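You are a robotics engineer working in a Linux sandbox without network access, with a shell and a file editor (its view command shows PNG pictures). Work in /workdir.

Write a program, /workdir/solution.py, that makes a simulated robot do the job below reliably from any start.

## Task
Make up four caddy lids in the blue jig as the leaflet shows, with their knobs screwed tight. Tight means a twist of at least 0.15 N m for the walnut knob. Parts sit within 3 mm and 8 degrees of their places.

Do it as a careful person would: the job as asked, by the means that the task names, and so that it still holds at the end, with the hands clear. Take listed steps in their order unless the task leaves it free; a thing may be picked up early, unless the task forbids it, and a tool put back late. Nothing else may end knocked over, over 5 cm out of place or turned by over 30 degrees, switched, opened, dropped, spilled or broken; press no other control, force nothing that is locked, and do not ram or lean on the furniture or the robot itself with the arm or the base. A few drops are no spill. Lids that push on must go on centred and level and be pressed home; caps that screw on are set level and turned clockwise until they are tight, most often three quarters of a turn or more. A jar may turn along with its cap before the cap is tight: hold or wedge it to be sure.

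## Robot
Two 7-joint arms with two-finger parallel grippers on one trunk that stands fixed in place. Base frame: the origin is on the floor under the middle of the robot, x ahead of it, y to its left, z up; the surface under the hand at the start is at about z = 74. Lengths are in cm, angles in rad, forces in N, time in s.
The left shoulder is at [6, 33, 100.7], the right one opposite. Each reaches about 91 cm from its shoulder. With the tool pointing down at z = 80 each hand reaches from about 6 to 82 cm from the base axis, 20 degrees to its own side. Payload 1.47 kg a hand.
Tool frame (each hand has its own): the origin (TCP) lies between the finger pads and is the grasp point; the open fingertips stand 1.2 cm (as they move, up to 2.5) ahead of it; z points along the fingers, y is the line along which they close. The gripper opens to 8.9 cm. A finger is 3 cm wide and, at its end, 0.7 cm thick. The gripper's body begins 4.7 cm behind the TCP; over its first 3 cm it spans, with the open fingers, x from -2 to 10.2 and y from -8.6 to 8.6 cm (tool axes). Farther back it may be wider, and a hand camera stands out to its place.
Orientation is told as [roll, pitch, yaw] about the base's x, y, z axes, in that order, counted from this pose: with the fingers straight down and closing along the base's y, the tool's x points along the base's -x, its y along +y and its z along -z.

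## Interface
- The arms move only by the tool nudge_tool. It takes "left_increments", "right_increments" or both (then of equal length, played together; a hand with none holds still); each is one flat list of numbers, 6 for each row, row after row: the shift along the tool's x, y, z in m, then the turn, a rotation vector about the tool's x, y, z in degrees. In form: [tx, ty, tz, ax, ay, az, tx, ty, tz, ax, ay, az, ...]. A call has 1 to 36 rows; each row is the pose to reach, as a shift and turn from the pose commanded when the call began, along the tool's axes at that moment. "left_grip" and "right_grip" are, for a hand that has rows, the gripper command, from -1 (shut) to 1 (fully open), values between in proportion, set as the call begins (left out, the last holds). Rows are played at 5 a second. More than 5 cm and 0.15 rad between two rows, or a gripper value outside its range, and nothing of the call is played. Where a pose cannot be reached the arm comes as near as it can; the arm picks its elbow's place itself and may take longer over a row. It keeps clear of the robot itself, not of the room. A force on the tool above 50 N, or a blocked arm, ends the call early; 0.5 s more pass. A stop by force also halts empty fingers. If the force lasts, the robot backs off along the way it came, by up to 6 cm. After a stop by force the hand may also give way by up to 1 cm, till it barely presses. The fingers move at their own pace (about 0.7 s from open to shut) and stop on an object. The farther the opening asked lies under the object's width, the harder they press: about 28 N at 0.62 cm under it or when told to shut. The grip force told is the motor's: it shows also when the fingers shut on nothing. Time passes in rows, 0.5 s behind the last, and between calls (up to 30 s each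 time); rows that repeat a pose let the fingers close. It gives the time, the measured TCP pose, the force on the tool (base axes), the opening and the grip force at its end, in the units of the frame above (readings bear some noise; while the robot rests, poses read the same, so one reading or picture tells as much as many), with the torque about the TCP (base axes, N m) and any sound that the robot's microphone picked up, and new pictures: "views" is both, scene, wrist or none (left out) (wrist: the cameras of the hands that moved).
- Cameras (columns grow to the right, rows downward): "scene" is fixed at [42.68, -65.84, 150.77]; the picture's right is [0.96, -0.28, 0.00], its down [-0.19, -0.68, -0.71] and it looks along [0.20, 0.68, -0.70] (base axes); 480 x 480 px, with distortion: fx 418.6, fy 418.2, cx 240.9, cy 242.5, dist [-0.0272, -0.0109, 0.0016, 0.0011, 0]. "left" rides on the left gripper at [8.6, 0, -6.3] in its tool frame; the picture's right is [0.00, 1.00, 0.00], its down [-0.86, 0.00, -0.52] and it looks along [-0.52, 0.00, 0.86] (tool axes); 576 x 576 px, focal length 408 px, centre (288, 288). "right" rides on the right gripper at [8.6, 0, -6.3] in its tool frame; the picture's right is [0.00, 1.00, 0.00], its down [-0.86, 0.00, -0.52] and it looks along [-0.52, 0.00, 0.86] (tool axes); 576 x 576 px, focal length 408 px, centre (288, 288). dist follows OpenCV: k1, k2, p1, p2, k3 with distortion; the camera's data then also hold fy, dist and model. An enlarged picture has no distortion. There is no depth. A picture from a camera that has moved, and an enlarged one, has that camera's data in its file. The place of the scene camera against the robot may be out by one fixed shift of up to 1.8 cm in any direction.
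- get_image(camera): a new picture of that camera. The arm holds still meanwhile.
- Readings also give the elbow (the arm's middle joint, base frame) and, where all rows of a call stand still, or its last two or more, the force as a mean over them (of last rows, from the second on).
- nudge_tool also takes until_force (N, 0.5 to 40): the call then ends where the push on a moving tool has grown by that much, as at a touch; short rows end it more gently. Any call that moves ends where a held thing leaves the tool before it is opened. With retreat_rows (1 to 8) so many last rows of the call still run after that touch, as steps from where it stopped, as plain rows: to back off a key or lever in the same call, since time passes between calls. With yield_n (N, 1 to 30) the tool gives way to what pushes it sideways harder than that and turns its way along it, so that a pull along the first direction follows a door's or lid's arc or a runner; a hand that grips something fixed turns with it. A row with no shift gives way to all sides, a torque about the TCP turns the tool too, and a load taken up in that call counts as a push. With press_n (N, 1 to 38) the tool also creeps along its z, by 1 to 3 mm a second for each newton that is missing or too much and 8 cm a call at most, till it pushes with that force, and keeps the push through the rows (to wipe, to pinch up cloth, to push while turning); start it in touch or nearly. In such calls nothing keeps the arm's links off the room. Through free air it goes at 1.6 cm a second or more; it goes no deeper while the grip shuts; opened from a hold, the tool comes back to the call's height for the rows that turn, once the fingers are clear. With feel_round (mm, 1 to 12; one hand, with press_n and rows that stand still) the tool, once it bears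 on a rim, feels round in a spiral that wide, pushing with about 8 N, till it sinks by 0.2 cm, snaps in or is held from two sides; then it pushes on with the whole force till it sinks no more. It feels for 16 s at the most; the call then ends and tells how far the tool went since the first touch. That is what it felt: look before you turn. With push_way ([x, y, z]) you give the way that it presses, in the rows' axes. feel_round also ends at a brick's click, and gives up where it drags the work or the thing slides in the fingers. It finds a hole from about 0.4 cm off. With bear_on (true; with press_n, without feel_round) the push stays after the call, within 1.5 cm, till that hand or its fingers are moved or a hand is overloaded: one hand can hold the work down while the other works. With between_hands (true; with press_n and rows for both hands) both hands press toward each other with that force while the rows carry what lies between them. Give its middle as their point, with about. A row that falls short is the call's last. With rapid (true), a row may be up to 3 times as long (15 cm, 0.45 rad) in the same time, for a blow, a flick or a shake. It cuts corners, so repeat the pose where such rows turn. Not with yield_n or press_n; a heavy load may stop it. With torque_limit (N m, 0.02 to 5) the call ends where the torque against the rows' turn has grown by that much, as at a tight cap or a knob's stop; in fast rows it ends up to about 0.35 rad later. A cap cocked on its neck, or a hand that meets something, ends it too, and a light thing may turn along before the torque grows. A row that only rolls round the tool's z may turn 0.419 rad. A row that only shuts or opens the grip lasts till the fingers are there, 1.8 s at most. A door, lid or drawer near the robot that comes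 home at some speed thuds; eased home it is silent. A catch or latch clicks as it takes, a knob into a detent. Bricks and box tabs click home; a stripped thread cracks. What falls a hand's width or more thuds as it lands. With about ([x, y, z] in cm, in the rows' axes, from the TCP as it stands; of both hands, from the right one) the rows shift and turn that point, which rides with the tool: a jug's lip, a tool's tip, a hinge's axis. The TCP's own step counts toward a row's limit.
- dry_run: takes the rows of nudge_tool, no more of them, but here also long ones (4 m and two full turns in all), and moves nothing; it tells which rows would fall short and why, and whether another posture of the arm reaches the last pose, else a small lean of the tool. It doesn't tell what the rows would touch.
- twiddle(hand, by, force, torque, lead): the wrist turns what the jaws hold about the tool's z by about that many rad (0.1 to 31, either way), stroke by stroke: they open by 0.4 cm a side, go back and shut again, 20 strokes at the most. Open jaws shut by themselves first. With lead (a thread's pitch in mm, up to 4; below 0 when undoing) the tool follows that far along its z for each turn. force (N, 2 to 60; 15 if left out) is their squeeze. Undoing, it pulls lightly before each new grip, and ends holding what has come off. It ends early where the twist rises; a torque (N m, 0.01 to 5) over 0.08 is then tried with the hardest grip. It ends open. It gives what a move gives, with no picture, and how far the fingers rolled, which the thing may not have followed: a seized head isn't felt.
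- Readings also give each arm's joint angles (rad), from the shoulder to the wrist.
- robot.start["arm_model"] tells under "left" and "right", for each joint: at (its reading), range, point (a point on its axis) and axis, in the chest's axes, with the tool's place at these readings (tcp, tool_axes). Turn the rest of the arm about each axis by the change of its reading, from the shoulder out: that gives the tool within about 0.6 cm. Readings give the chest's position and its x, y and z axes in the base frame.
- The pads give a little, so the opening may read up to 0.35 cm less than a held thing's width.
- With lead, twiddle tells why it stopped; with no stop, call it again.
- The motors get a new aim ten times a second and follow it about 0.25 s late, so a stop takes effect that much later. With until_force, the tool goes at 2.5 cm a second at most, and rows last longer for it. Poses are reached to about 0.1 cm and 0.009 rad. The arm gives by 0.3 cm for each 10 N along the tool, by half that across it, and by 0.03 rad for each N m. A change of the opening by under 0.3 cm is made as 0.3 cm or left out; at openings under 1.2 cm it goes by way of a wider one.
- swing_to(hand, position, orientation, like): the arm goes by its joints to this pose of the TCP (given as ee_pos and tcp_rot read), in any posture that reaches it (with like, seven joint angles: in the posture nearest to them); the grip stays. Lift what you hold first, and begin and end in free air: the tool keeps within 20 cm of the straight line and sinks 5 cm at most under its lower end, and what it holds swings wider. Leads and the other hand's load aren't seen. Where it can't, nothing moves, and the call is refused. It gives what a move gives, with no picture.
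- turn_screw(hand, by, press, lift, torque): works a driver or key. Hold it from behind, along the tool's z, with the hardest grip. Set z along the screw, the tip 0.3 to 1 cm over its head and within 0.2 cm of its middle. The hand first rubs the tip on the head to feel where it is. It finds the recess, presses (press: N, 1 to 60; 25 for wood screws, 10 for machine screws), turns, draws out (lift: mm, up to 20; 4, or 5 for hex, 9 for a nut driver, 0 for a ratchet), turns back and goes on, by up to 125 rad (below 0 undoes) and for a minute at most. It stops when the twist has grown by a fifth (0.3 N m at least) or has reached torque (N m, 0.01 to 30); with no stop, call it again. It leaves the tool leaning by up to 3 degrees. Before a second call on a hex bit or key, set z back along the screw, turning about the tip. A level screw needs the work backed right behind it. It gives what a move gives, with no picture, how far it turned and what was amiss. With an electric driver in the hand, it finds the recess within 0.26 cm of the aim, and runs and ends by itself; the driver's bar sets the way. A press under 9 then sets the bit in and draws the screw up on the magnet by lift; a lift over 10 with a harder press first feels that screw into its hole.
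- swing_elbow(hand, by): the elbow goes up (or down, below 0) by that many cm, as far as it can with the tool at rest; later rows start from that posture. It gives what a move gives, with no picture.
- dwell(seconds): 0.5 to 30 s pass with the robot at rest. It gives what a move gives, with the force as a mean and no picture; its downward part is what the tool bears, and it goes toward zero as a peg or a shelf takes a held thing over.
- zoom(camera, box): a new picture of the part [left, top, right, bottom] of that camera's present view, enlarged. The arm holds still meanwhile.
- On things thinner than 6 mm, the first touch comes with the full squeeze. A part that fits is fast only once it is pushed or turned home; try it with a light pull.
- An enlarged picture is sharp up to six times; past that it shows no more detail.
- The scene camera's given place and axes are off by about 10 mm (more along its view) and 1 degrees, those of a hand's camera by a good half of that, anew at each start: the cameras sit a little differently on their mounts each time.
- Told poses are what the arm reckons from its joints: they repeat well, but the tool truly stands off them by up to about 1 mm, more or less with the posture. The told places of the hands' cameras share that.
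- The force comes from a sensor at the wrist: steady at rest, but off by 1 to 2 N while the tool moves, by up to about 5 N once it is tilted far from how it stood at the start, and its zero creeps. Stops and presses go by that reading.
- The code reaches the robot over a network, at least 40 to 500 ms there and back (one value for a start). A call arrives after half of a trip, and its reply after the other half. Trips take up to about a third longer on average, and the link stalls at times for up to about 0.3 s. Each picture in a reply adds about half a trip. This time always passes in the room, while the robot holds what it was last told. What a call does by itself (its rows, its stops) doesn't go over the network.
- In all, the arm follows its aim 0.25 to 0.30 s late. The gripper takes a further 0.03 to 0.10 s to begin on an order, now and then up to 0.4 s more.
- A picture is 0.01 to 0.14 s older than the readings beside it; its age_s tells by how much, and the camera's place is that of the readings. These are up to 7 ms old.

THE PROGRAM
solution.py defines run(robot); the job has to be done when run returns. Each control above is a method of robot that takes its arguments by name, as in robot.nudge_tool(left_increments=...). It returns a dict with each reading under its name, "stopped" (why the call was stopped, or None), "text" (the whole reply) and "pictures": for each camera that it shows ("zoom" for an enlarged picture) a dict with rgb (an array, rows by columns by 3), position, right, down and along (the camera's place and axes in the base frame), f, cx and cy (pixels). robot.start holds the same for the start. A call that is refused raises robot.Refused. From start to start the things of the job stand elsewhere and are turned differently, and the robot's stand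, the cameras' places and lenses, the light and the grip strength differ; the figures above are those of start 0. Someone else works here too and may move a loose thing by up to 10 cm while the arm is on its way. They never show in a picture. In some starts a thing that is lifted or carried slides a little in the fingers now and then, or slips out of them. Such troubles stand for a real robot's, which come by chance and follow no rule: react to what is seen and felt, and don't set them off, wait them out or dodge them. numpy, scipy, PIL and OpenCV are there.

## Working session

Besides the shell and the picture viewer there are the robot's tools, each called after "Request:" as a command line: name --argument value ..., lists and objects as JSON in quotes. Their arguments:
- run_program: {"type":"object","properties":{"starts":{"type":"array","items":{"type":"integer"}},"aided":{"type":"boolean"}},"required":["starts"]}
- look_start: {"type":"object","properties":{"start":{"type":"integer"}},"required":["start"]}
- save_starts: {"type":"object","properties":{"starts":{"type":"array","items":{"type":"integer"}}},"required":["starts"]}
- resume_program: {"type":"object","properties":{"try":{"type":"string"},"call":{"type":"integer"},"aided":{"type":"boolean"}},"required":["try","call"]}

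Start 0 reads:
time_s: 0.0
left_ee_pos: [49.46, 39.7, 98.0]
left_tcp_rot: [0.0, 0.002, 0.0]
left_force: [0.0, 0.0, 0.0]
left_moment: [0.0, 0.0, 0.0]
left_width: 8.89
left_grip_force: 0.1
left_joint angles: [1.475, -0.798, -1.278, 2.063, -0.766, 1.424, -2.69]
left_elbow: [9.09, 53.32, 122.2]
right_ee_pos: [46.2, 0.64, 102.3]
right_tcp_rot: [0.0, 0.002, 0.002]
right_force: [0.0, 0.0, 0.0]
right_moment: [0.0, 0.0, 0.0]
right_width: 8.89
right_grip_force: 0.1
right_joint angles: [0.515, 0.161, 0.197, 1.688, -0.031, 1.299, -2.424]
right_elbow: [14.0, -27.31, 128.78]
chest position: [0.02, -0.0, 100.69]
chest axes: [[1.0, -0.0002, 0.0], [0.0002, 1.0, 0.0], [0.0, 0.0, 1.0]]
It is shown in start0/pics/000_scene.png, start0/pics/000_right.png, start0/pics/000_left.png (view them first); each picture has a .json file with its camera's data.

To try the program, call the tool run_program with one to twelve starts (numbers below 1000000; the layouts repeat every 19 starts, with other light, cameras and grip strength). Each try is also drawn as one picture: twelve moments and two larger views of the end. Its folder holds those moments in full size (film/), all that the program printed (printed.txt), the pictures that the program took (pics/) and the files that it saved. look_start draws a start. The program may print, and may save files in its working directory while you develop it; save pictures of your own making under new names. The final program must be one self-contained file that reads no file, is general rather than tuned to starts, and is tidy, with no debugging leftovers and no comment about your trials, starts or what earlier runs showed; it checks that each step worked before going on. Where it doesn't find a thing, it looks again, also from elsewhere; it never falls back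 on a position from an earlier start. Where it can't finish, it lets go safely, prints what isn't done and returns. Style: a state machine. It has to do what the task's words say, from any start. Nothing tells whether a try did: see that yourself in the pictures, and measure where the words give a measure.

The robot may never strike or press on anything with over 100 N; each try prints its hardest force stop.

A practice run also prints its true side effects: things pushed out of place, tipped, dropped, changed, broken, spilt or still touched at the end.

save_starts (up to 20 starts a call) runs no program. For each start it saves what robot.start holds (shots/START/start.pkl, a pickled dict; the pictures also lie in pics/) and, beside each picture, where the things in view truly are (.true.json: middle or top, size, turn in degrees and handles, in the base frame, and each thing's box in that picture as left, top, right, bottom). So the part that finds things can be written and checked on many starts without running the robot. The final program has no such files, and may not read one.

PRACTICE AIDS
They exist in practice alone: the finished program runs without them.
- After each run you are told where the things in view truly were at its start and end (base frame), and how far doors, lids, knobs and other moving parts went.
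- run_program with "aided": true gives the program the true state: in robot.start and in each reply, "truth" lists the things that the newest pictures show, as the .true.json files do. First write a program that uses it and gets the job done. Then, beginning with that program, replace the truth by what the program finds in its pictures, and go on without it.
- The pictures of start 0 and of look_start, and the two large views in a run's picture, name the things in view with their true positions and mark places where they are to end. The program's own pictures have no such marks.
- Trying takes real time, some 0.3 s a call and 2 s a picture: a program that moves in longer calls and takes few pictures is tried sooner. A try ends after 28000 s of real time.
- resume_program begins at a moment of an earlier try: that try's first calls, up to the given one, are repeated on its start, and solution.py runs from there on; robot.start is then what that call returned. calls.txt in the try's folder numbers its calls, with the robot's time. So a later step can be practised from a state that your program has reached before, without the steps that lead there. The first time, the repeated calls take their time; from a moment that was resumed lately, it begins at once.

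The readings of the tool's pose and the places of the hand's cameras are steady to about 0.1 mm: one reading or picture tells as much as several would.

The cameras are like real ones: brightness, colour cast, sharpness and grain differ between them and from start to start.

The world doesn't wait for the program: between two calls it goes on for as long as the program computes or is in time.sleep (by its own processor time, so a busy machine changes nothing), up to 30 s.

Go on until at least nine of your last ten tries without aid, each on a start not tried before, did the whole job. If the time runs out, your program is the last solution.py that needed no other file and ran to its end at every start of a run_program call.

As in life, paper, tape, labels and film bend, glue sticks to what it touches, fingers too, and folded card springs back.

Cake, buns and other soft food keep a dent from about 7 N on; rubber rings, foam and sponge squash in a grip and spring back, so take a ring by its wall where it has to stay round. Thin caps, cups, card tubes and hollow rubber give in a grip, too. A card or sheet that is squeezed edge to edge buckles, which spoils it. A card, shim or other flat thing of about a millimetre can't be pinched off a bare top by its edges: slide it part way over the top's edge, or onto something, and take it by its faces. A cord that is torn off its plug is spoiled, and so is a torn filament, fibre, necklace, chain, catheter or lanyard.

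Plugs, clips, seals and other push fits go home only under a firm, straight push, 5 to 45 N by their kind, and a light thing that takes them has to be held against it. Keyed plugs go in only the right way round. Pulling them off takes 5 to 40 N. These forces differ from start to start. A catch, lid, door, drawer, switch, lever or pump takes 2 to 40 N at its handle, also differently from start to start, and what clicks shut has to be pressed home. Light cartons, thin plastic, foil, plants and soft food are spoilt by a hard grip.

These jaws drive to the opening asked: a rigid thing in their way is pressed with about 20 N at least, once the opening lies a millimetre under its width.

```bash
cd /workdir; ls -laR . | head -50; for f in start0/pics/*.json; do echo $f; cat $f; echo; done; nproc; free -g; python3 -V
```

```text
.:
total 16
drwxr-xr-x  4 agent agent 4096 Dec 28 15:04 .
drwxr-xr-x 22 root  root  4096 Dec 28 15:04 ..
drwxr-xr-x  2 agent agent 4096 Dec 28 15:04 pics
drwxr-xr-x  3 agent agent 4096 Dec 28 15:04 start0

./pics:
total 8
drwxr-xr-x 2 agent agent 4096 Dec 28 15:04 .
drwxr-xr-x 4 agent agent 4096 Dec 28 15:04 ..

./start0:
total 12
drwxr-xr-x 3 agent agent 4096 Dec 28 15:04 .
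drwxr-xr-x 4 agent agent 4096 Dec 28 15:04 ..
drwxr-xr-x 2 agent agent 4096 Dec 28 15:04 pics

./start0/pics:
total 1284
drwxr-xr-x 2 agent agent   4096 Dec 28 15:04 .
drwxr-xr-x 3 agent agent   4096 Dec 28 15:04 ..
-rw-r--r-- 1 agent agent    193 Jan  1  1970 000_left.json
-rw-r--r-- 1 agent agent 450867 Jan  1  1970 000_left.png
-rw-r--r-- 1 agent agent    191 Jan  1  1970 000_right.json
-rw-r--r-- 1 agent agent 476940 Jan  1  1970 000_right.png
-rw-r--r-- 1 agent agent    275 Jan  1  1970 000_scene.json
-rw-r--r-- 1 agent agent 358586 Jan  1  1970 000_scene.png
start0/pics/000_left.json
{"position": [40.81, 39.72, 104.38], "right": [0.0009, 1.0, 0.0033], "down": [0.8569, -0.0024, 0.5155], "along": [0.5155, 0.0024, -0.8569], "f": 407.7, "cx": 288.0, "cy": 288.0, "age_s": 0.043}
start0/pics/000_right.json
{"position": [37.64, 0.57, 108.63], "right": [-0.001, 1.0, 0.003], "down": [0.8573, -0.0007, 0.5148], "along": [0.5148, 0.0031, -0.8573], "f": 407.7, "cx": 288.0, "cy": 288.0, "age_s": 0.019}
start0/pics/000_scene.json
{"position": [42.68, -65.84, 150.77], "right": [0.9613, -0.2757, 0.0], "down": [-0.1938, -0.6758, -0.7111], "along": [0.196, 0.6836, -0.7031], "f": 418.6, "cx": 240.9, "cy": 242.5, "fy": 418.2, "dist": [-0.0272, -0.0109, 0.0016, 0.0011, 0], "model": "radial", "age_s": 0.035}
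2
               total        used        free      shared  buff/cache   available
Mem:               3           0           3           0           0           3
Swap:              0           0           0
Python 3.13.15
```

View /workdir/start0/pics/000_scene.png

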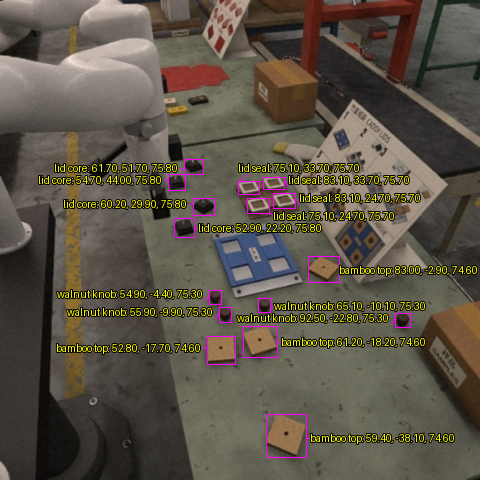

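View /workdir/start0/pics/000_right.png

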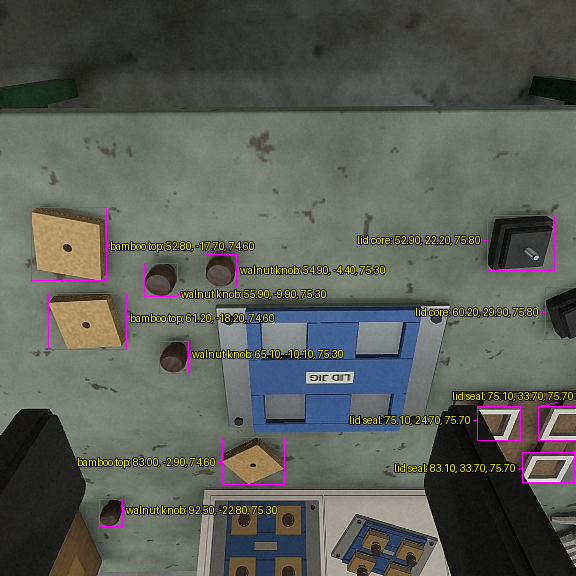

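View /workdir/start0/pics/000_left.png

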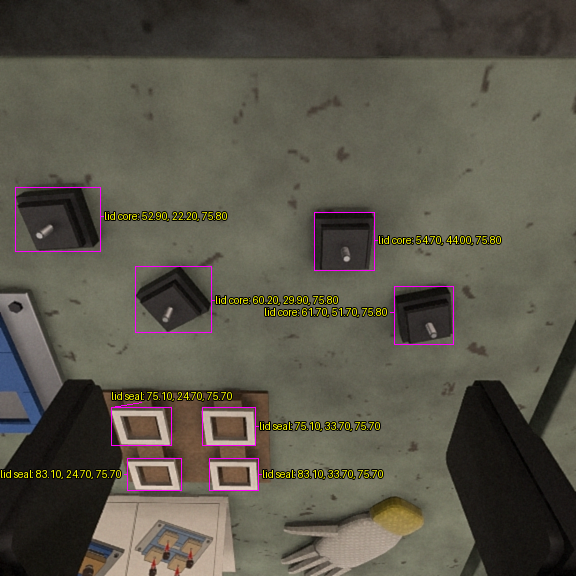

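Request:
save_starts --starts '[0,1,2,3,4,5,6,7,8,9,10,11,12,13,14,15,16,17,18]'

```text
shots/0: start.pkl, pics/000_scene.true.json, pics/000_right.true.json, pics/000_left.true.json
shots/1: start.pkl, pics/000_scene.true.json, pics/000_right.true.json, pics/000_left.true.json
shots/2: start.pkl, pics/000_scene.true.json, pics/000_right.true.json, pics/000_left.true.json
shots/3: start.pkl, pics/000_scene.true.json, pics/000_right.true.json, pics/000_left.true.json
shots/4: start.pkl, pics/000_scene.true.json, pics/000_right.true.json, pics/000_left.true.json
shots/5: start.pkl, pics/000_scene.true.json, pics/000_right.true.json, pics/000_left.true.json
shots/6: start.pkl, pics/000_scene.true.json, pics/000_right.true.json, pics/000_left.true.json
shots/7: start.pkl, pics/000_scene.true.json, pics/000_right.true.json, pics/000_left.true.json
shots/8: start.pkl, pics/000_scene.true.json, pics/000_right.true.json, pics/000_left.true.json
shots/9: start.pkl, pics/000_scene.true.json, pics/000_right.true.json, pics/000_left.true.json
shots/10: start.pkl, pics/000_scene.true.json, pics/000_right.true.json, pics/000_left.true.json
shots/11: start.pkl, pics/000_scene.true.json, pics/000_right.true.json, pics/000_left.true.json
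shots/12: start.pkl, pics/000_scene.true.json, pics/000_right.true.json, pics/000_left.true.json
shots/13: start.pkl, pics/000_scene.true.json, pics/000_right.true.json, pics/000_left.true.json
shots/14: start.pkl, pics/000_scene.true.json, pics/000_right.true.json, pics/000_left.true.json
shots/15: start.pkl, pics/000_scene.true.json, pics/000_right.true.json, pics/000_left.true.json
shots/16: start.pkl, pics/000_scene.true.json, pics/000_right.true.json, pics/000_left.true.json
shots/17: start.pkl, pics/000_scene.true.json, pics/000_right.true.json, pics/000_left.true.json
shots/18: start.pkl, pics/000_scene.true.json, pics/000_right.true.json, pics/000_left.true.json
```

```bash
cd /workdir; ls -R shots | head -40; cat shots/0/pics/*right*.true.json
```

```text
shots:
0
1
10
11
12
13
14
15
16
17
18
2
3
4
5
6
7
8
9

shots/0:
pics
start.pkl

shots/0/pics:
000_left.json
000_left.png
000_left.true.json
000_right.json
000_right.png
000_right.true.json
000_scene.json
000_scene.png
000_scene.true.json

shots/1:
pics
start.pkl

{"time_s": 0.0, "things": [{"name": "lid core", "centre": [52.9, 22.2, 75.8], "size": [4.4, 4.4, 3.7], "yaw": -176.0, "tilt": 0, "foot_top_z": [74.0, 77.7], "box": [487, 215, 554, 270]}, {"name": "lid seal", "centre": [75.1, 33.7, 75.7], "size": [5.1, 5.1, 0.5], "yaw": -90.0, "tilt": 0, "foot_top_z": [75.5, 76.0], "box": [538, 406, 576, 440]}, {"name": "bamboo top", "centre": [59.4, -38.1, 74.6], "size": [5.6, 5.6, 1.2], "yaw": 140.0, "tilt": 0, "foot_top_z": [74.0, 75.2]}, {"name": "lid core", "centre": [54.7, 44.0, 75.8], "size": [4.4, 4.4, 3.7], "yaw": 1.0, "tilt": 0, "foot_top_z": [74.0, 77.7]}, {"name": "lid seal", "centre": [75.1, 24.7, 75.7], "size": [5.1, 5.1, 0.5], "yaw": -90.0, "tilt": 0, "foot_top_z": [75.5, 76.0], "box": [477, 406, 520, 440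]}, {"name": "bamboo top", "centre": [52.8, -17.7, 74.6], "size": [5.6, 5.6, 1.2], "yaw": -12.0, "tilt": 0, "foot_top_z": [74.0, 75.2], "box": [31, 207, 106, 280]}, {"name": "lid core", "centre": [60.2, 29.9, 75.8], "size": [4.4, 4.4, 3.7], "yaw": -149.0, "tilt": 0, "foot_top_z": [74.0, 77.7], "box": [545, 287, 576, 339]}, {"name": "lid seal", "centre": [83.1, 33.7, 75.7], "size": [5.1, 5.1, 0.5], "yaw": -90.0, "tilt": 0, "foot_top_z": [75.5, 76.0], "box": [522, 452, 574, 482]}, {"name": "bamboo top", "centre": [83.0, -2.9, 74.6], "size": [5.6, 5.6, 1.2], "yaw": 124.0, "tilt": 0, "foot_top_z": [74.0, 75.2], "box": [222, 437, 284, 484]}, {"name": "lid core", "centre": [61.7, 51.7, 75.8], "size": [4.4, 4.4, 3.7], "yaw": 14.0, "tilt": 0, "foot_top_z": [74.0, 77.7]}, {"name": "lid seal", "centre": [83.1, 24.7, 75.7], "size": [5.1, 5.1, 0.5], "yaw": -90.0, "tilt": 0, "foot_top_z": [75.5, 76.0]}, {"name": "bamboo top", "centre": [61.2, -18.2, 74.6], "size": [5.6, 5.6, 1.2], "yaw": -87.0, "tilt": 0, "foot_top_z": [74.0, 75.2], "box": [48, 293, 126, 349]}, {"name": "walnut knob", "centre": [54.9, -4.4, 75.3], "size": [2.6, 2.6, 2.6], "yaw": -82.0, "tilt": 0, "foot_top_z": [74.0, 76.6], "box": [205, 254, 236, 287]}, {"name": "walnut knob", "centre": [55.9, -9.9, 75.3], "size": [2.6, 2.6, 2.6], "yaw": 105.0, "tilt": 0, "foot_top_z": [74.0, 76.6], "box": [144, 263, 177, 296]}, {"name": "walnut knob", "centre": [92.5, -22.8, 75.3], "size": [2.6, 2.6, 2.6], "yaw": -7.0, "tilt": 0, "foot_top_z": [74.0, 76.6], "box": [99, 499, 122, 526]}, {"name": "walnut knob", "centre": [65.1, -10.1, 75.3], "size": [2.6, 2.6, 2.6], "yaw": -163.0, "tilt": 0, "foot_top_z": [74.0, 76.6], "box": [159, 341, 188, 373]}]}
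```

```bash
cd /workdir; python3 - <<'E'
import pickle,json,numpy as np
s=pickle.load(open('shots/0/start.pkl','rb'))
for k,v in s.items():
    if k=='pictures':
        for c,p in v.items(): print(c,{a:(b if a!='rgb' else b.shape) for a,b in p.items()})
    else: print(k,':',v)
E
python3 - <<'E'
import json
for i in range(19):
    al={}
    for c in ['scene','left','right']:
        t=json.load(open(f'/workdir/shots/{i}/pics/000_{c}.true.json'))
        for x in t['things']:
            al[(x['name'],tuple(x['centre']))]=x
    print('START',i, [k for k in t if k not in('things',)])
    names=sorted(set(k[0] for k in al))
    for n in names:
        l=[v for k,v in al.items() if k[0]==n]
        print('  ',n,l[0]['size'],l[0]['foot_top_z'],[(v['centre'][0],v['centre'][1],v['yaw']) for v in l])
E
```

```text
stopped : None
text : time_s: 0.0
left_ee_pos: [49.46, 39.7, 98.0]
left_tcp_rot: [0.0, 0.002, 0.0]
left_force: [0.0, 0.0, 0.0]
left_moment: [0.0, 0.0, 0.0]
left_width: 8.89
left_grip_force: 0.1
left_joint angles: [1.475, -0.798, -1.278, 2.063, -0.766, 1.424, -2.69]
left_elbow: [9.09, 53.32, 122.2]
right_ee_pos: [46.2, 0.64, 102.3]
right_tcp_rot: [0.0, 0.002, 0.002]
right_force: [0.0, 0.0, 0.0]
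right_moment: [0.0, 0.0, 0.0]
right_width: 8.89
right_grip_force: 0.1
right_joint angles: [0.515, 0.161, 0.197, 1.688, -0.031, 1.299, -2.424]
right_elbow: [14.0, -27.31, 128.78]
chest position: [0.02, -0.0, 100.69]
chest axes: [[1.0, -0.0002, 0.0], [0.0002, 1.0, 0.0], [0.0, 0.0, 1.0]]
time_s : 0.0
left_ee_pos : [49.46, 39.7, 98.0]
left_tcp_rot : [0.0, 0.002, 0.0]
left_force : [0.0, 0.0, 0.0]
left_moment : [0.0, 0.0, 0.0]
left_width : 8.89
left_grip_force : 0.1
left_joint angles : [1.475, -0.798, -1.278, 2.063, -0.766, 1.424, -2.69]
left_elbow : [9.09, 53.32, 122.2]
right_ee_pos : [46.2, 0.64, 102.3]
right_tcp_rot : [0.0, 0.002, 0.002]
right_force : [0.0, 0.0, 0.0]
right_moment : [0.0, 0.0, 0.0]
right_width : 8.89
right_grip_force : 0.1
right_joint angles : [0.515, 0.161, 0.197, 1.688, -0.031, 1.299, -2.424]
right_elbow : [14.0, -27.31, 128.78]
chest position : [0.02, -0.0, 100.69]
chest axes : [[1.0, -0.0002, 0.0], [0.0002, 1.0, 0.0], [0.0, 0.0, 1.0]]
scene {'position': array([ 42.68, -65.84, 150.77]), 'right': array([ 0.9613, -0.2757,  0.    ]), 'down': array([-0.1938, -0.6758, -0.7111]), 'along': array([ 0.196 ,  0.6836, -0.7031]), 'f': 418.6, 'cx': 240.9, 'cy': 242.5, 'fy': 418.2, 'dist': array([-0.0272, -0.0109,  0.0016,  0.0011,  0.    ]), 'model': 'radial', 'age_s': 0.035, 'rgb': (480, 480, 3)}
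right {'position': array([ 37.64,   0.57, 108.63]), 'right': array([-0.001,  1.   ,  0.003]), 'down': array([ 8.573e-01, -7.000e-04,  5.148e-01]), 'along': array([ 0.5148,  0.0031, -0.8573]), 'f': 407.7, 'cx': 288.0, 'cy': 288.0, 'age_s': 0.019, 'rgb': (576, 576, 3)}
left {'position': array([ 40.81,  39.72, 104.38]), 'right': array([9.0e-04, 1.0e+00, 3.3e-03]), 'down': array([ 0.8569, -0.0024,  0.5155]), 'along': array([ 0.5155,  0.0024, -0.8569]), 'f': 407.7, 'cx': 288.0, 'cy': 288.0, 'age_s': 0.043, 'rgb': (576, 576, 3)}
arm_model : {'left': {'at': [1.47393, -0.79849, -1.27845, 2.06298, -0.76655, 1.42367, -2.69025], 'range': [[-3.05433, 3.05433], [-2.02458, 2.05949], [-3.05433, 3.05433], [-0.05236, 3.15905], [-3.05433, 3.05433], [-1.65806, 3.10669], [-3.05433, 3.05433]], 'point': [[6.0, 33.0, 0.0], [6.0, 33.0, 0.0], [3.97, 53.89, 20.45], [9.08, 53.32, 21.53], [42.64, 43.01, 21.99], [42.64, 43.01, 21.99], [49.47, 39.7, 12.28]], 'axis': [[0.0, 0.0, -1.0], [0.9953, 0.0967, 0.0], [0.0692, -0.7129, -0.6978], [0.2223, 0.6929, -0.6859], [-0.8898, 0.4317, 0.1478], [0.4365, 0.8997, 0.0002], [0.001, -0.0007, 1.0]], 'slides': [False, False, False, False, False, False, False], 'tcp': [49.46, 39.71, -2.7], 'tool_axes': [[-1.0, 0.0003, 0.001], [0.0003, 1.0, 0.0007], [-0.001, 0.0007, -1.0]]}, 'right': {'at': [0.51574, 0.1604, 0.19722, 1.68721, -0.03142, 1.298, -2.42409], 'range': [[-3.05433, 3.05433], [-2.02458, 2.05949], [-3.05433, 3.05433], [-0.05236, 3.15905], [-3.05433, 3.05433], [-1.65806, 3.10669], [-3.05433, 3.05433]], 'point': [[6.0, -33.0, 0.0], [6.0, -33.0, 0.0], [10.07, -30.69, 28.92], [13.98, -27.29, 28.1], [40.53, -4.38, 26.31], [40.53, -4.38, 26.31], [46.24, 0.63, 16.6]], 'axis': [[0.0, 0.0, 1.0], [-0.4932, 0.8699, 0.0], [0.1389, 0.0787, 0.9872], [-0.6519, 0.7577, 0.0313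], [0.7243, 0.6343, -0.2702], [-0.6586, 0.7525, 0.001], [-0.0013, 0.0003, -1.0]], 'slides': [False, False, False, False, False, False, False], 'tcp': [46.22, 0.64, 1.62], 'tool_axes': [[-1.0, -0.0015, 0.0013], [-0.0015, 1.0, 0.0003], [-0.0013, 0.0003, -1.0]]}}
START 0 ['time_s']
   bamboo top [5.6, 5.6, 1.2] [74.0, 75.2] [(59.4, -38.1, 140.0), (52.8, -17.7, -12.0), (83.0, -2.9, 124.0), (61.2, -18.2, -87.0)]
   lid core [4.4, 4.4, 3.7] [74.0, 77.7] [(52.9, 22.2, -176.0), (54.7, 44.0, 1.0), (60.2, 29.9, -149.0), (61.7, 51.7, 14.0)]
   lid seal [5.1, 5.1, 0.5] [75.5, 76.0] [(75.1, 33.7, -90.0), (75.1, 24.7, -90.0), (83.1, 33.7, -90.0), (83.1, 24.7, -90.0)]
   walnut knob [2.6, 2.6, 2.6] [74.0, 76.6] [(54.9, -4.4, -82.0), (55.9, -9.9, 105.0), (92.5, -22.8, -7.0), (65.1, -10.1, -163.0)]
START 1 ['time_s']
   bamboo top [5.6, 5.6, 1.2] [74.0, 75.2] [(77.2, 2.6, 99.0), (65.5, -18.4, 53.0), (80.5, -25.9, -74.0), (52.8, -20.1, -141.0)]
   lid core [4.4, 4.4, 3.7] [74.0, 77.7] [(44.5, 4.9, -179.0), (75.4, 15.3, 48.0), (72.8, 41.7, -12.0), (44.0, 16.9, 147.0)]
   lid seal [5.1, 5.1, 0.5] [75.5, 76.0] [(56.6, 30.3, -88.0), (56.9, 21.3, -88.0), (64.6, 30.6, -88.0), (64.9, 21.6, -88.0)]
   walnut knob [2.6, 2.6, 2.6] [74.0, 76.6] [(45.0, -4.7, -71.0), (49.8, 10.7, 105.0), (48.1, -27.3, -108.0), (64.0, -31.4, -66.0)]
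START 2 ['time_s']
   bamboo top [5.6, 5.6, 1.2] [74.0, 75.2] [(76.2, -43.0, -133.0), (48.2, -27.5, -53.0), (51.1, -37.6, -108.0), (60.0, -44.1, 13.0)]
   lid core [4.4, 4.4, 3.7] [74.0, 77.7] [(49.8, -0.8, -163.0), (60.6, 35.5, 93.0), (49.2, 12.2, 51.0), (70.2, 35.1, 150.0)]
   lid seal [5.1, 5.1, 0.5] [75.5, 76.0] [(66.4, 24.6, -88.0), (66.7, 15.6, -88.0), (74.4, 24.8, -88.0), (74.7, 15.8, -88.0)]
   walnut knob [2.6, 2.6, 2.6] [74.0, 76.6] [(76.4, -10.0, -56.0), (72.8, -18.2, 44.0), (49.8, -15.2, 92.0), (62.8, -29.3, 40.0)]
START 3 ['time_s']
   bamboo top [5.6, 5.6, 1.2] [74.0, 75.2] [(82.0, -30.2, -172.0), (44.8, -21.4, 120.0), (62.9, -41.8, 91.0), (69.5, -19.0, -123.0)]
   lid core [4.4, 4.4, 3.7] [74.0, 77.7] [(47.9, 3.0, -135.0), (62.6, 45.0, 101.0), (45.5, 20.9, -144.0), (51.1, 35.1, -10.0)]
   lid seal [5.1, 5.1, 0.5] [75.5, 76.0] [(64.0, 33.2, -92.0), (63.7, 24.2, -92.0), (72.0, 32.9, -92.0), (71.7, 23.9, -92.0)]
   walnut knob [2.6, 2.6, 2.6] [74.0, 76.6] [(55.0, 21.9, -165.0), (53.0, -19.0, -36.0), (70.1, -32.5, 36.0), (77.9, -15.9, -175.0)]
START 4 ['time_s']
   bamboo top [5.6, 5.6, 1.2] [74.0, 75.2] [(51.6, -12.3, -83.0), (43.2, 3.2, -171.0), (40.3, -10.0, -38.0), (64.1, -16.1, 103.0)]
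   lid core [4.4, 4.4, 3.7] [74.0, 77.7] [(37.7, 26.1, -20.0), (73.6, 13.6, -152.0), (72.7, 26.8, 83.0), (53.4, 44.4, 162.0)]
   lid seal [5.1, 5.1, 0.5] [75.5, 76.0] [(54.2, 34.9, -96.0), (53.3, 25.9, -96.0), (62.1, 34.1, -96.0), (61.2, 25.1, -96.0)]
   walnut knob [2.6, 2.6, 2.6] [74.0, 76.6] [(70.3, 2.4, 59.0), (74.3, -18.0, -179.0), (45.1, 10.3, 16.0), (53.3, -32.0, -83.0)]
START 5 ['time_s']
   bamboo top [5.6, 5.6, 1.2] [74.0, 75.2] [(63.2, -6.8, 63.0), (50.0, -24.8, -96.0), (63.3, -22.9, 78.0), (39.1, -26.2, 147.0)]
   lid core [4.4, 4.4, 3.7] [74.0, 77.7] [(31.9, -5.0, 73.0), (29.0, 8.2, -69.0), (32.7, 40.8, -61.0), (51.1, 39.4, 18.0)]
   lid seal [5.1, 5.1, 0.5] [75.5, 76.0] [(51.5, 25.7, -96.0), (50.6, 16.8, -96.0), (59.4, 25.0, -96.0), (58.5, 16.0, -96.0)]
   walnut knob [2.6, 2.6, 2.6] [74.0, 76.6] [(51.3, -42.7, -64.0), (35.5, -38.1, 176.0), (35.4, -17.3, -67.0), (77.8, -27.0, 155.0)]
START 6 ['time_s']
   bamboo top [5.6, 5.6, 1.2] [74.0, 75.2] [(51.2, -20.7, 67.0), (40.9, -9.2, 114.0), (68.5, -19.9, 72.0), (57.0, -32.6, 97.0)]
   lid core [4.4, 4.4, 3.7] [74.0, 77.7] [(68.4, 42.3, 70.0), (53.0, 38.8, 92.0), (38.4, 29.7, 113.0), (51.3, 48.2, 104.0)]
   lid seal [5.1, 5.1, 0.5] [75.5, 76.0] [(59.0, 28.2, -89.0), (59.2, 19.2, -89.0), (67.0, 28.4, -89.0), (67.2, 19.4, -89.0)]
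   walnut knob [2.6, 2.6, 2.6] [74.0, 76.6] [(39.1, 6.5, -30.0), (75.5, -31.9, -84.0), (38.6, -36.5, 111.0), (61.0, -18.3, 123.0)]
START 7 ['time_s']
   bamboo top [5.6, 5.6, 1.2] [74.0, 75.2] [(79.2, -38.8, -166.0), (77.6, -6.7, -173.0), (77.9, 2.1, 7.0), (56.7, -45.2, -109.0)]
   lid core [4.4, 4.4, 3.7] [74.0, 77.7] [(83.1, 16.9, -20.0), (69.8, 33.0, -40.0), (48.0, -9.0, -52.0), (56.5, 33.6, -153.0)]
   lid seal [5.1, 5.1, 0.5] [75.5, 76.0] [(62.5, 20.6, -82.0), (63.8, 11.7, -82.0), (70.4, 21.8, -82.0), (71.7, 12.8, -82.0)]
   walnut knob [2.6, 2.6, 2.6] [74.0, 76.6] [(58.8, -55.4, -59.0), (75.5, -30.3, -45.0), (47.1, -23.8, 91.0), (69.0, -33.1, -93.0)]
START 8 ['time_s']
   bamboo top [5.6, 5.6, 1.2] [74.0, 75.2] [(48.2, -22.4, -19.0), (46.1, -32.1, 67.0), (69.9, -13.4, 20.0), (58.6, -26.5, -160.0)]
   lid core [4.4, 4.4, 3.7] [74.0, 77.7] [(43.6, 17.3, -21.0), (40.1, 9.8, 140.0), (45.3, 32.0, 120.0), (50.0, 46.0, -116.0)]
   lid seal [5.1, 5.1, 0.5] [75.5, 76.0] [(57.9, 30.4, -79.0), (59.6, 21.6, -79.0), (65.8, 31.9, -79.0), (67.5, 23.1, -79.0)]
   walnut knob [2.6, 2.6, 2.6] [74.0, 76.6] [(75.5, -28.1, -126.0), (43.1, 1.7, -154.0), (55.1, -16.8, 120.0), (72.5, -23.1, -166.0)]
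START 9 ['time_s']
   bamboo top [5.6, 5.6, 1.2] [74.0, 75.2] [(41.1, -32.7, 131.0), (36.0, -14.1, 171.0), (68.6, -11.3, 120.0), (39.0, -50.3, -52.0)]
   lid core [4.4, 4.4, 3.7] [74.0, 77.7] [(33.0, 5.5, -49.0), (48.5, 30.8, 178.0), (70.5, 11.4, -6.0), (39.7, 12.7, -179.0)]
   lid seal [5.1, 5.1, 0.5] [75.5, 76.0] [(54.4, 18.2, -99.0), (52.9, 9.3, -99.0), (62.3, 16.9, -99.0), (60.8, 8.0, -99.0)]
   walnut knob [2.6, 2.6, 2.6] [74.0, 76.6] [(66.4, -27.6, 102.0), (38.5, -3.5, -18.0), (62.8, -35.6, -77.0), (75.5, -32.2, 18.0)]
START 10 ['time_s']
   bamboo top [5.6, 5.6, 1.2] [74.0, 75.2] [(58.0, -17.6, -179.0), (46.1, -24.9, 98.0), (79.4, -8.0, -167.0), (66.9, -26.0, -37.0)]
   lid core [4.4, 4.4, 3.7] [74.0, 77.7] [(47.8, -1.1, -97.0), (78.3, 1.0, 88.0), (80.2, 17.0, -66.0), (52.7, 25.0, 4.0)]
   lid seal [5.1, 5.1, 0.5] [75.5, 76.0] [(61.7, 28.0, -80.0), (63.2, 19.2, -80.0), (69.5, 29.4, -80.0), (71.1, 20.6, -80.0)]
   walnut knob [2.6, 2.6, 2.6] [74.0, 76.6] [(48.7, -16.0, 136.0), (49.3, -9.7, -108.0), (59.8, -30.8, -111.0), (56.5, -38.8, -176.0)]
START 11 ['time_s']
   bamboo top [5.6, 5.6, 1.2] [74.0, 75.2] [(53.2, -44.7, -176.0), (55.7, -35.9, -159.0), (73.3, -50.9, 57.0), (61.1, -57.7, -2.0)]
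   lid core [4.4, 4.4, 3.7] [74.0, 77.7] [(42.2, -2.8, -96.0), (51.0, 23.0, -130.0), (51.2, 13.5, 166.0), (69.7, 28.3, 125.0)]
   lid seal [5.1, 5.1, 0.5] [75.5, 76.0] [(61.5, 13.6, -98.0), (60.2, 4.6, -98.0), (69.4, 12.4, -98.0), (68.1, 3.5, -98.0)]
   walnut knob [2.6, 2.6, 2.6] [74.0, 76.6] [(75.9, -15.0, -37.0), (41.4, -10.6, 141.0), (43.6, -21.7, 61.0), (46.5, -49.1, -118.0)]
START 12 ['time_s']
   bamboo top [5.6, 5.6, 1.2] [74.0, 75.2] [(40.4, -46.3, 117.0), (64.6, -52.3, -81.0), (63.0, -33.4, -40.0), (51.2, -34.7, 56.0)]
   lid core [4.4, 4.4, 3.7] [74.0, 77.7] [(38.8, -14.6, 130.0), (72.2, -6.4, 127.0), (44.5, 3.2, 91.0), (57.6, 34.5, 173.0)]
   lid seal [5.1, 5.1, 0.5] [75.5, 76.0] [(58.5, 18.0, -71.0), (61.4, 9.5, -71.0), (66.0, 20.6, -71.0), (69.0, 12.1, -71.0)]
   walnut knob [2.6, 2.6, 2.6] [74.0, 76.6] [(59.8, -62.2, 118.0), (45.8, -10.1, -69.0), (44.8, -22.4, 113.0), (42.4, -31.7, 12.0)]
START 13 ['time_s']
   bamboo top [5.6, 5.6, 1.2] [74.0, 75.2] [(47.0, -22.9, -151.0), (75.5, -6.7, 8.0), (45.8, -5.3, 85.0), (67.0, -25.7, -131.0)]
   lid core [4.4, 4.4, 3.7] [74.0, 77.7] [(55.2, 17.3, -63.0), (51.6, 28.1, -43.0), (47.8, 4.7, 161.0), (47.9, 48.1, 1.0)]
   lid seal [5.1, 5.1, 0.5] [75.5, 76.0] [(67.1, 27.5, -107.0), (64.5, 18.9, -107.0), (74.8, 25.2, -107.0), (72.2, 16.6, -107.0)]
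   walnut knob [2.6, 2.6, 2.6] [74.0, 76.6] [(75.5, -14.7, -106.0), (54.1, -39.0, 12.0), (49.6, -35.2, -8.0), (68.8, -33.5, -140.0)]
START 14 ['time_s']
   bamboo top [5.6, 5.6, 1.2] [74.0, 75.2] [(40.8, -40.6, -176.0), (45.5, -29.7, -100.0), (55.3, -36.4, -70.0), (37.4, -14.4, 29.0)]
   lid core [4.4, 4.4, 3.7] [74.0, 77.7] [(64.2, 32.7, 88.0), (37.4, 20.2, 132.0), (36.0, 0.3, 28.0), (35.5, 28.5, -104.0)]
   lid seal [5.1, 5.1, 0.5] [75.5, 76.0] [(51.0, 23.3, -93.0), (50.6, 14.3, -93.0), (59.0, 22.9, -93.0), (58.6, 13.9, -93.0)]
   walnut knob [2.6, 2.6, 2.6] [74.0, 76.6] [(74.0, -46.9, -86.0), (63.2, -5.1, -93.0), (31.1, -39.4, -132.0), (60.0, -29.6, 74.0)]
START 15 ['time_s']
   bamboo top [5.6, 5.6, 1.2] [74.0, 75.2] [(76.9, 11.5, -95.0), (55.4, -32.3, -149.0), (77.4, -10.5, 148.0), (80.9, -31.1, 63.0)]
   lid core [4.4, 4.4, 3.7] [74.0, 77.7] [(46.8, 4.4, 127.0), (44.3, 14.9, -134.0), (47.0, 24.3, 175.0), (56.2, 40.6, -79.0)]
   lid seal [5.1, 5.1, 0.5] [75.5, 76.0] [(59.5, 29.2, -94.0), (58.9, 20.2, -94.0), (67.5, 28.7, -94.0), (66.9, 19.7, -94.0)]
   walnut knob [2.6, 2.6, 2.6] [74.0, 76.6] [(49.0, -14.1, -46.0), (65.5, -25.8, -133.0), (59.4, -21.3, 52.0), (48.3, -2.2, 173.0)]
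START 16 ['time_s']
   bamboo top [5.6, 5.6, 1.2] [74.0, 75.2] [(69.6, -27.4, -65.0), (66.8, -18.3, -13.0), (56.9, -14.3, 121.0), (84.9, -32.6, -19.0)]
   lid core [4.4, 4.4, 3.7] [74.0, 77.7] [(54.3, 24.0, -99.0), (73.0, 50.2, -160.0), (55.1, 50.8, -140.0), (49.5, 37.3, 146.0)]
   lid seal [5.1, 5.1, 0.5] [75.5, 76.0] [(70.3, 35.7, -104.0), (68.1, 27.0, -104.0), (78.0, 33.8, -104.0), (75.8, 25.0, -104.0)]
   walnut knob [2.6, 2.6, 2.6] [74.0, 76.6] [(54.0, 16.9, 25.0), (46.7, -27.7, 107.0), (58.4, -22.8, -32.0), (75.6, -11.6, 83.0)]
START 17 ['time_s']
   bamboo top [5.6, 5.6, 1.2] [74.0, 75.2] [(54.8, -27.7, -64.0), (44.7, -40.8, 33.0), (44.9, 2.8, 79.0), (77.4, -20.6, 3.0)]
   lid core [4.4, 4.4, 3.7] [74.0, 77.7] [(52.8, 24.6, -168.0), (48.4, 36.8, 117.0), (74.5, 41.2, 20.0), (51.5, 49.9, -104.0)]
   lid seal [5.1, 5.1, 0.5] [75.5, 76.0] [(63.6, 30.1, -84.0), (64.6, 21.2, -84.0), (71.6, 31.0, -84.0), (72.6, 22.1, -84.0)]
   walnut knob [2.6, 2.6, 2.6] [74.0, 76.6] [(76.6, 8.7, 161.0), (63.2, -17.4, -143.0), (66.1, -33.7, 168.0), (63.8, -23.6, 110.0)]
START 18 ['time_s']
   bamboo top [5.6, 5.6, 1.2] [74.0, 75.2] [(43.0, -41.1, 71.0), (48.5, -55.6, -18.0), (63.4, -35.4, 116.0), (55.3, -44.7, -69.0)]
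   lid core [4.4, 4.4, 3.7] [74.0, 77.7] [(37.4, 17.1, -62.0), (71.0, -11.5, 69.0), (43.5, 31.1, 19.0), (59.2, 39.0, 92.0)]
   lid seal [5.1, 5.1, 0.5] [75.5, 76.0] [(49.5, 18.2, -77.0), (51.5, 9.4, -77.0), (57.3, 20.0, -77.0), (59.3, 11.2, -77.0)]
   walnut knob [2.6, 2.6, 2.6] [74.0, 76.6] [(36.9, -14.0, -20.0), (73.8, -49.0, -127.0), (72.2, -21.6, -28.0), (48.0, -25.1, -121.0)]
```

```bash
cd /workdir; mkdir -p tmp; python3 - <<'E'
from PIL import Image
for k,rng in enumerate([range(0,9),range(9,19)]):
    l=list(rng)
    W=Image.new('RGB',(480*4,480*3))
    for j,i in enumerate(l):
        W.paste(Image.open(f'shots/{i}/pics/000_scene.png'),((j%4)*480,(j//4)*480))
    W.save(f'tmp/scenes{k}.png')
E
```

```text
(no output)
```

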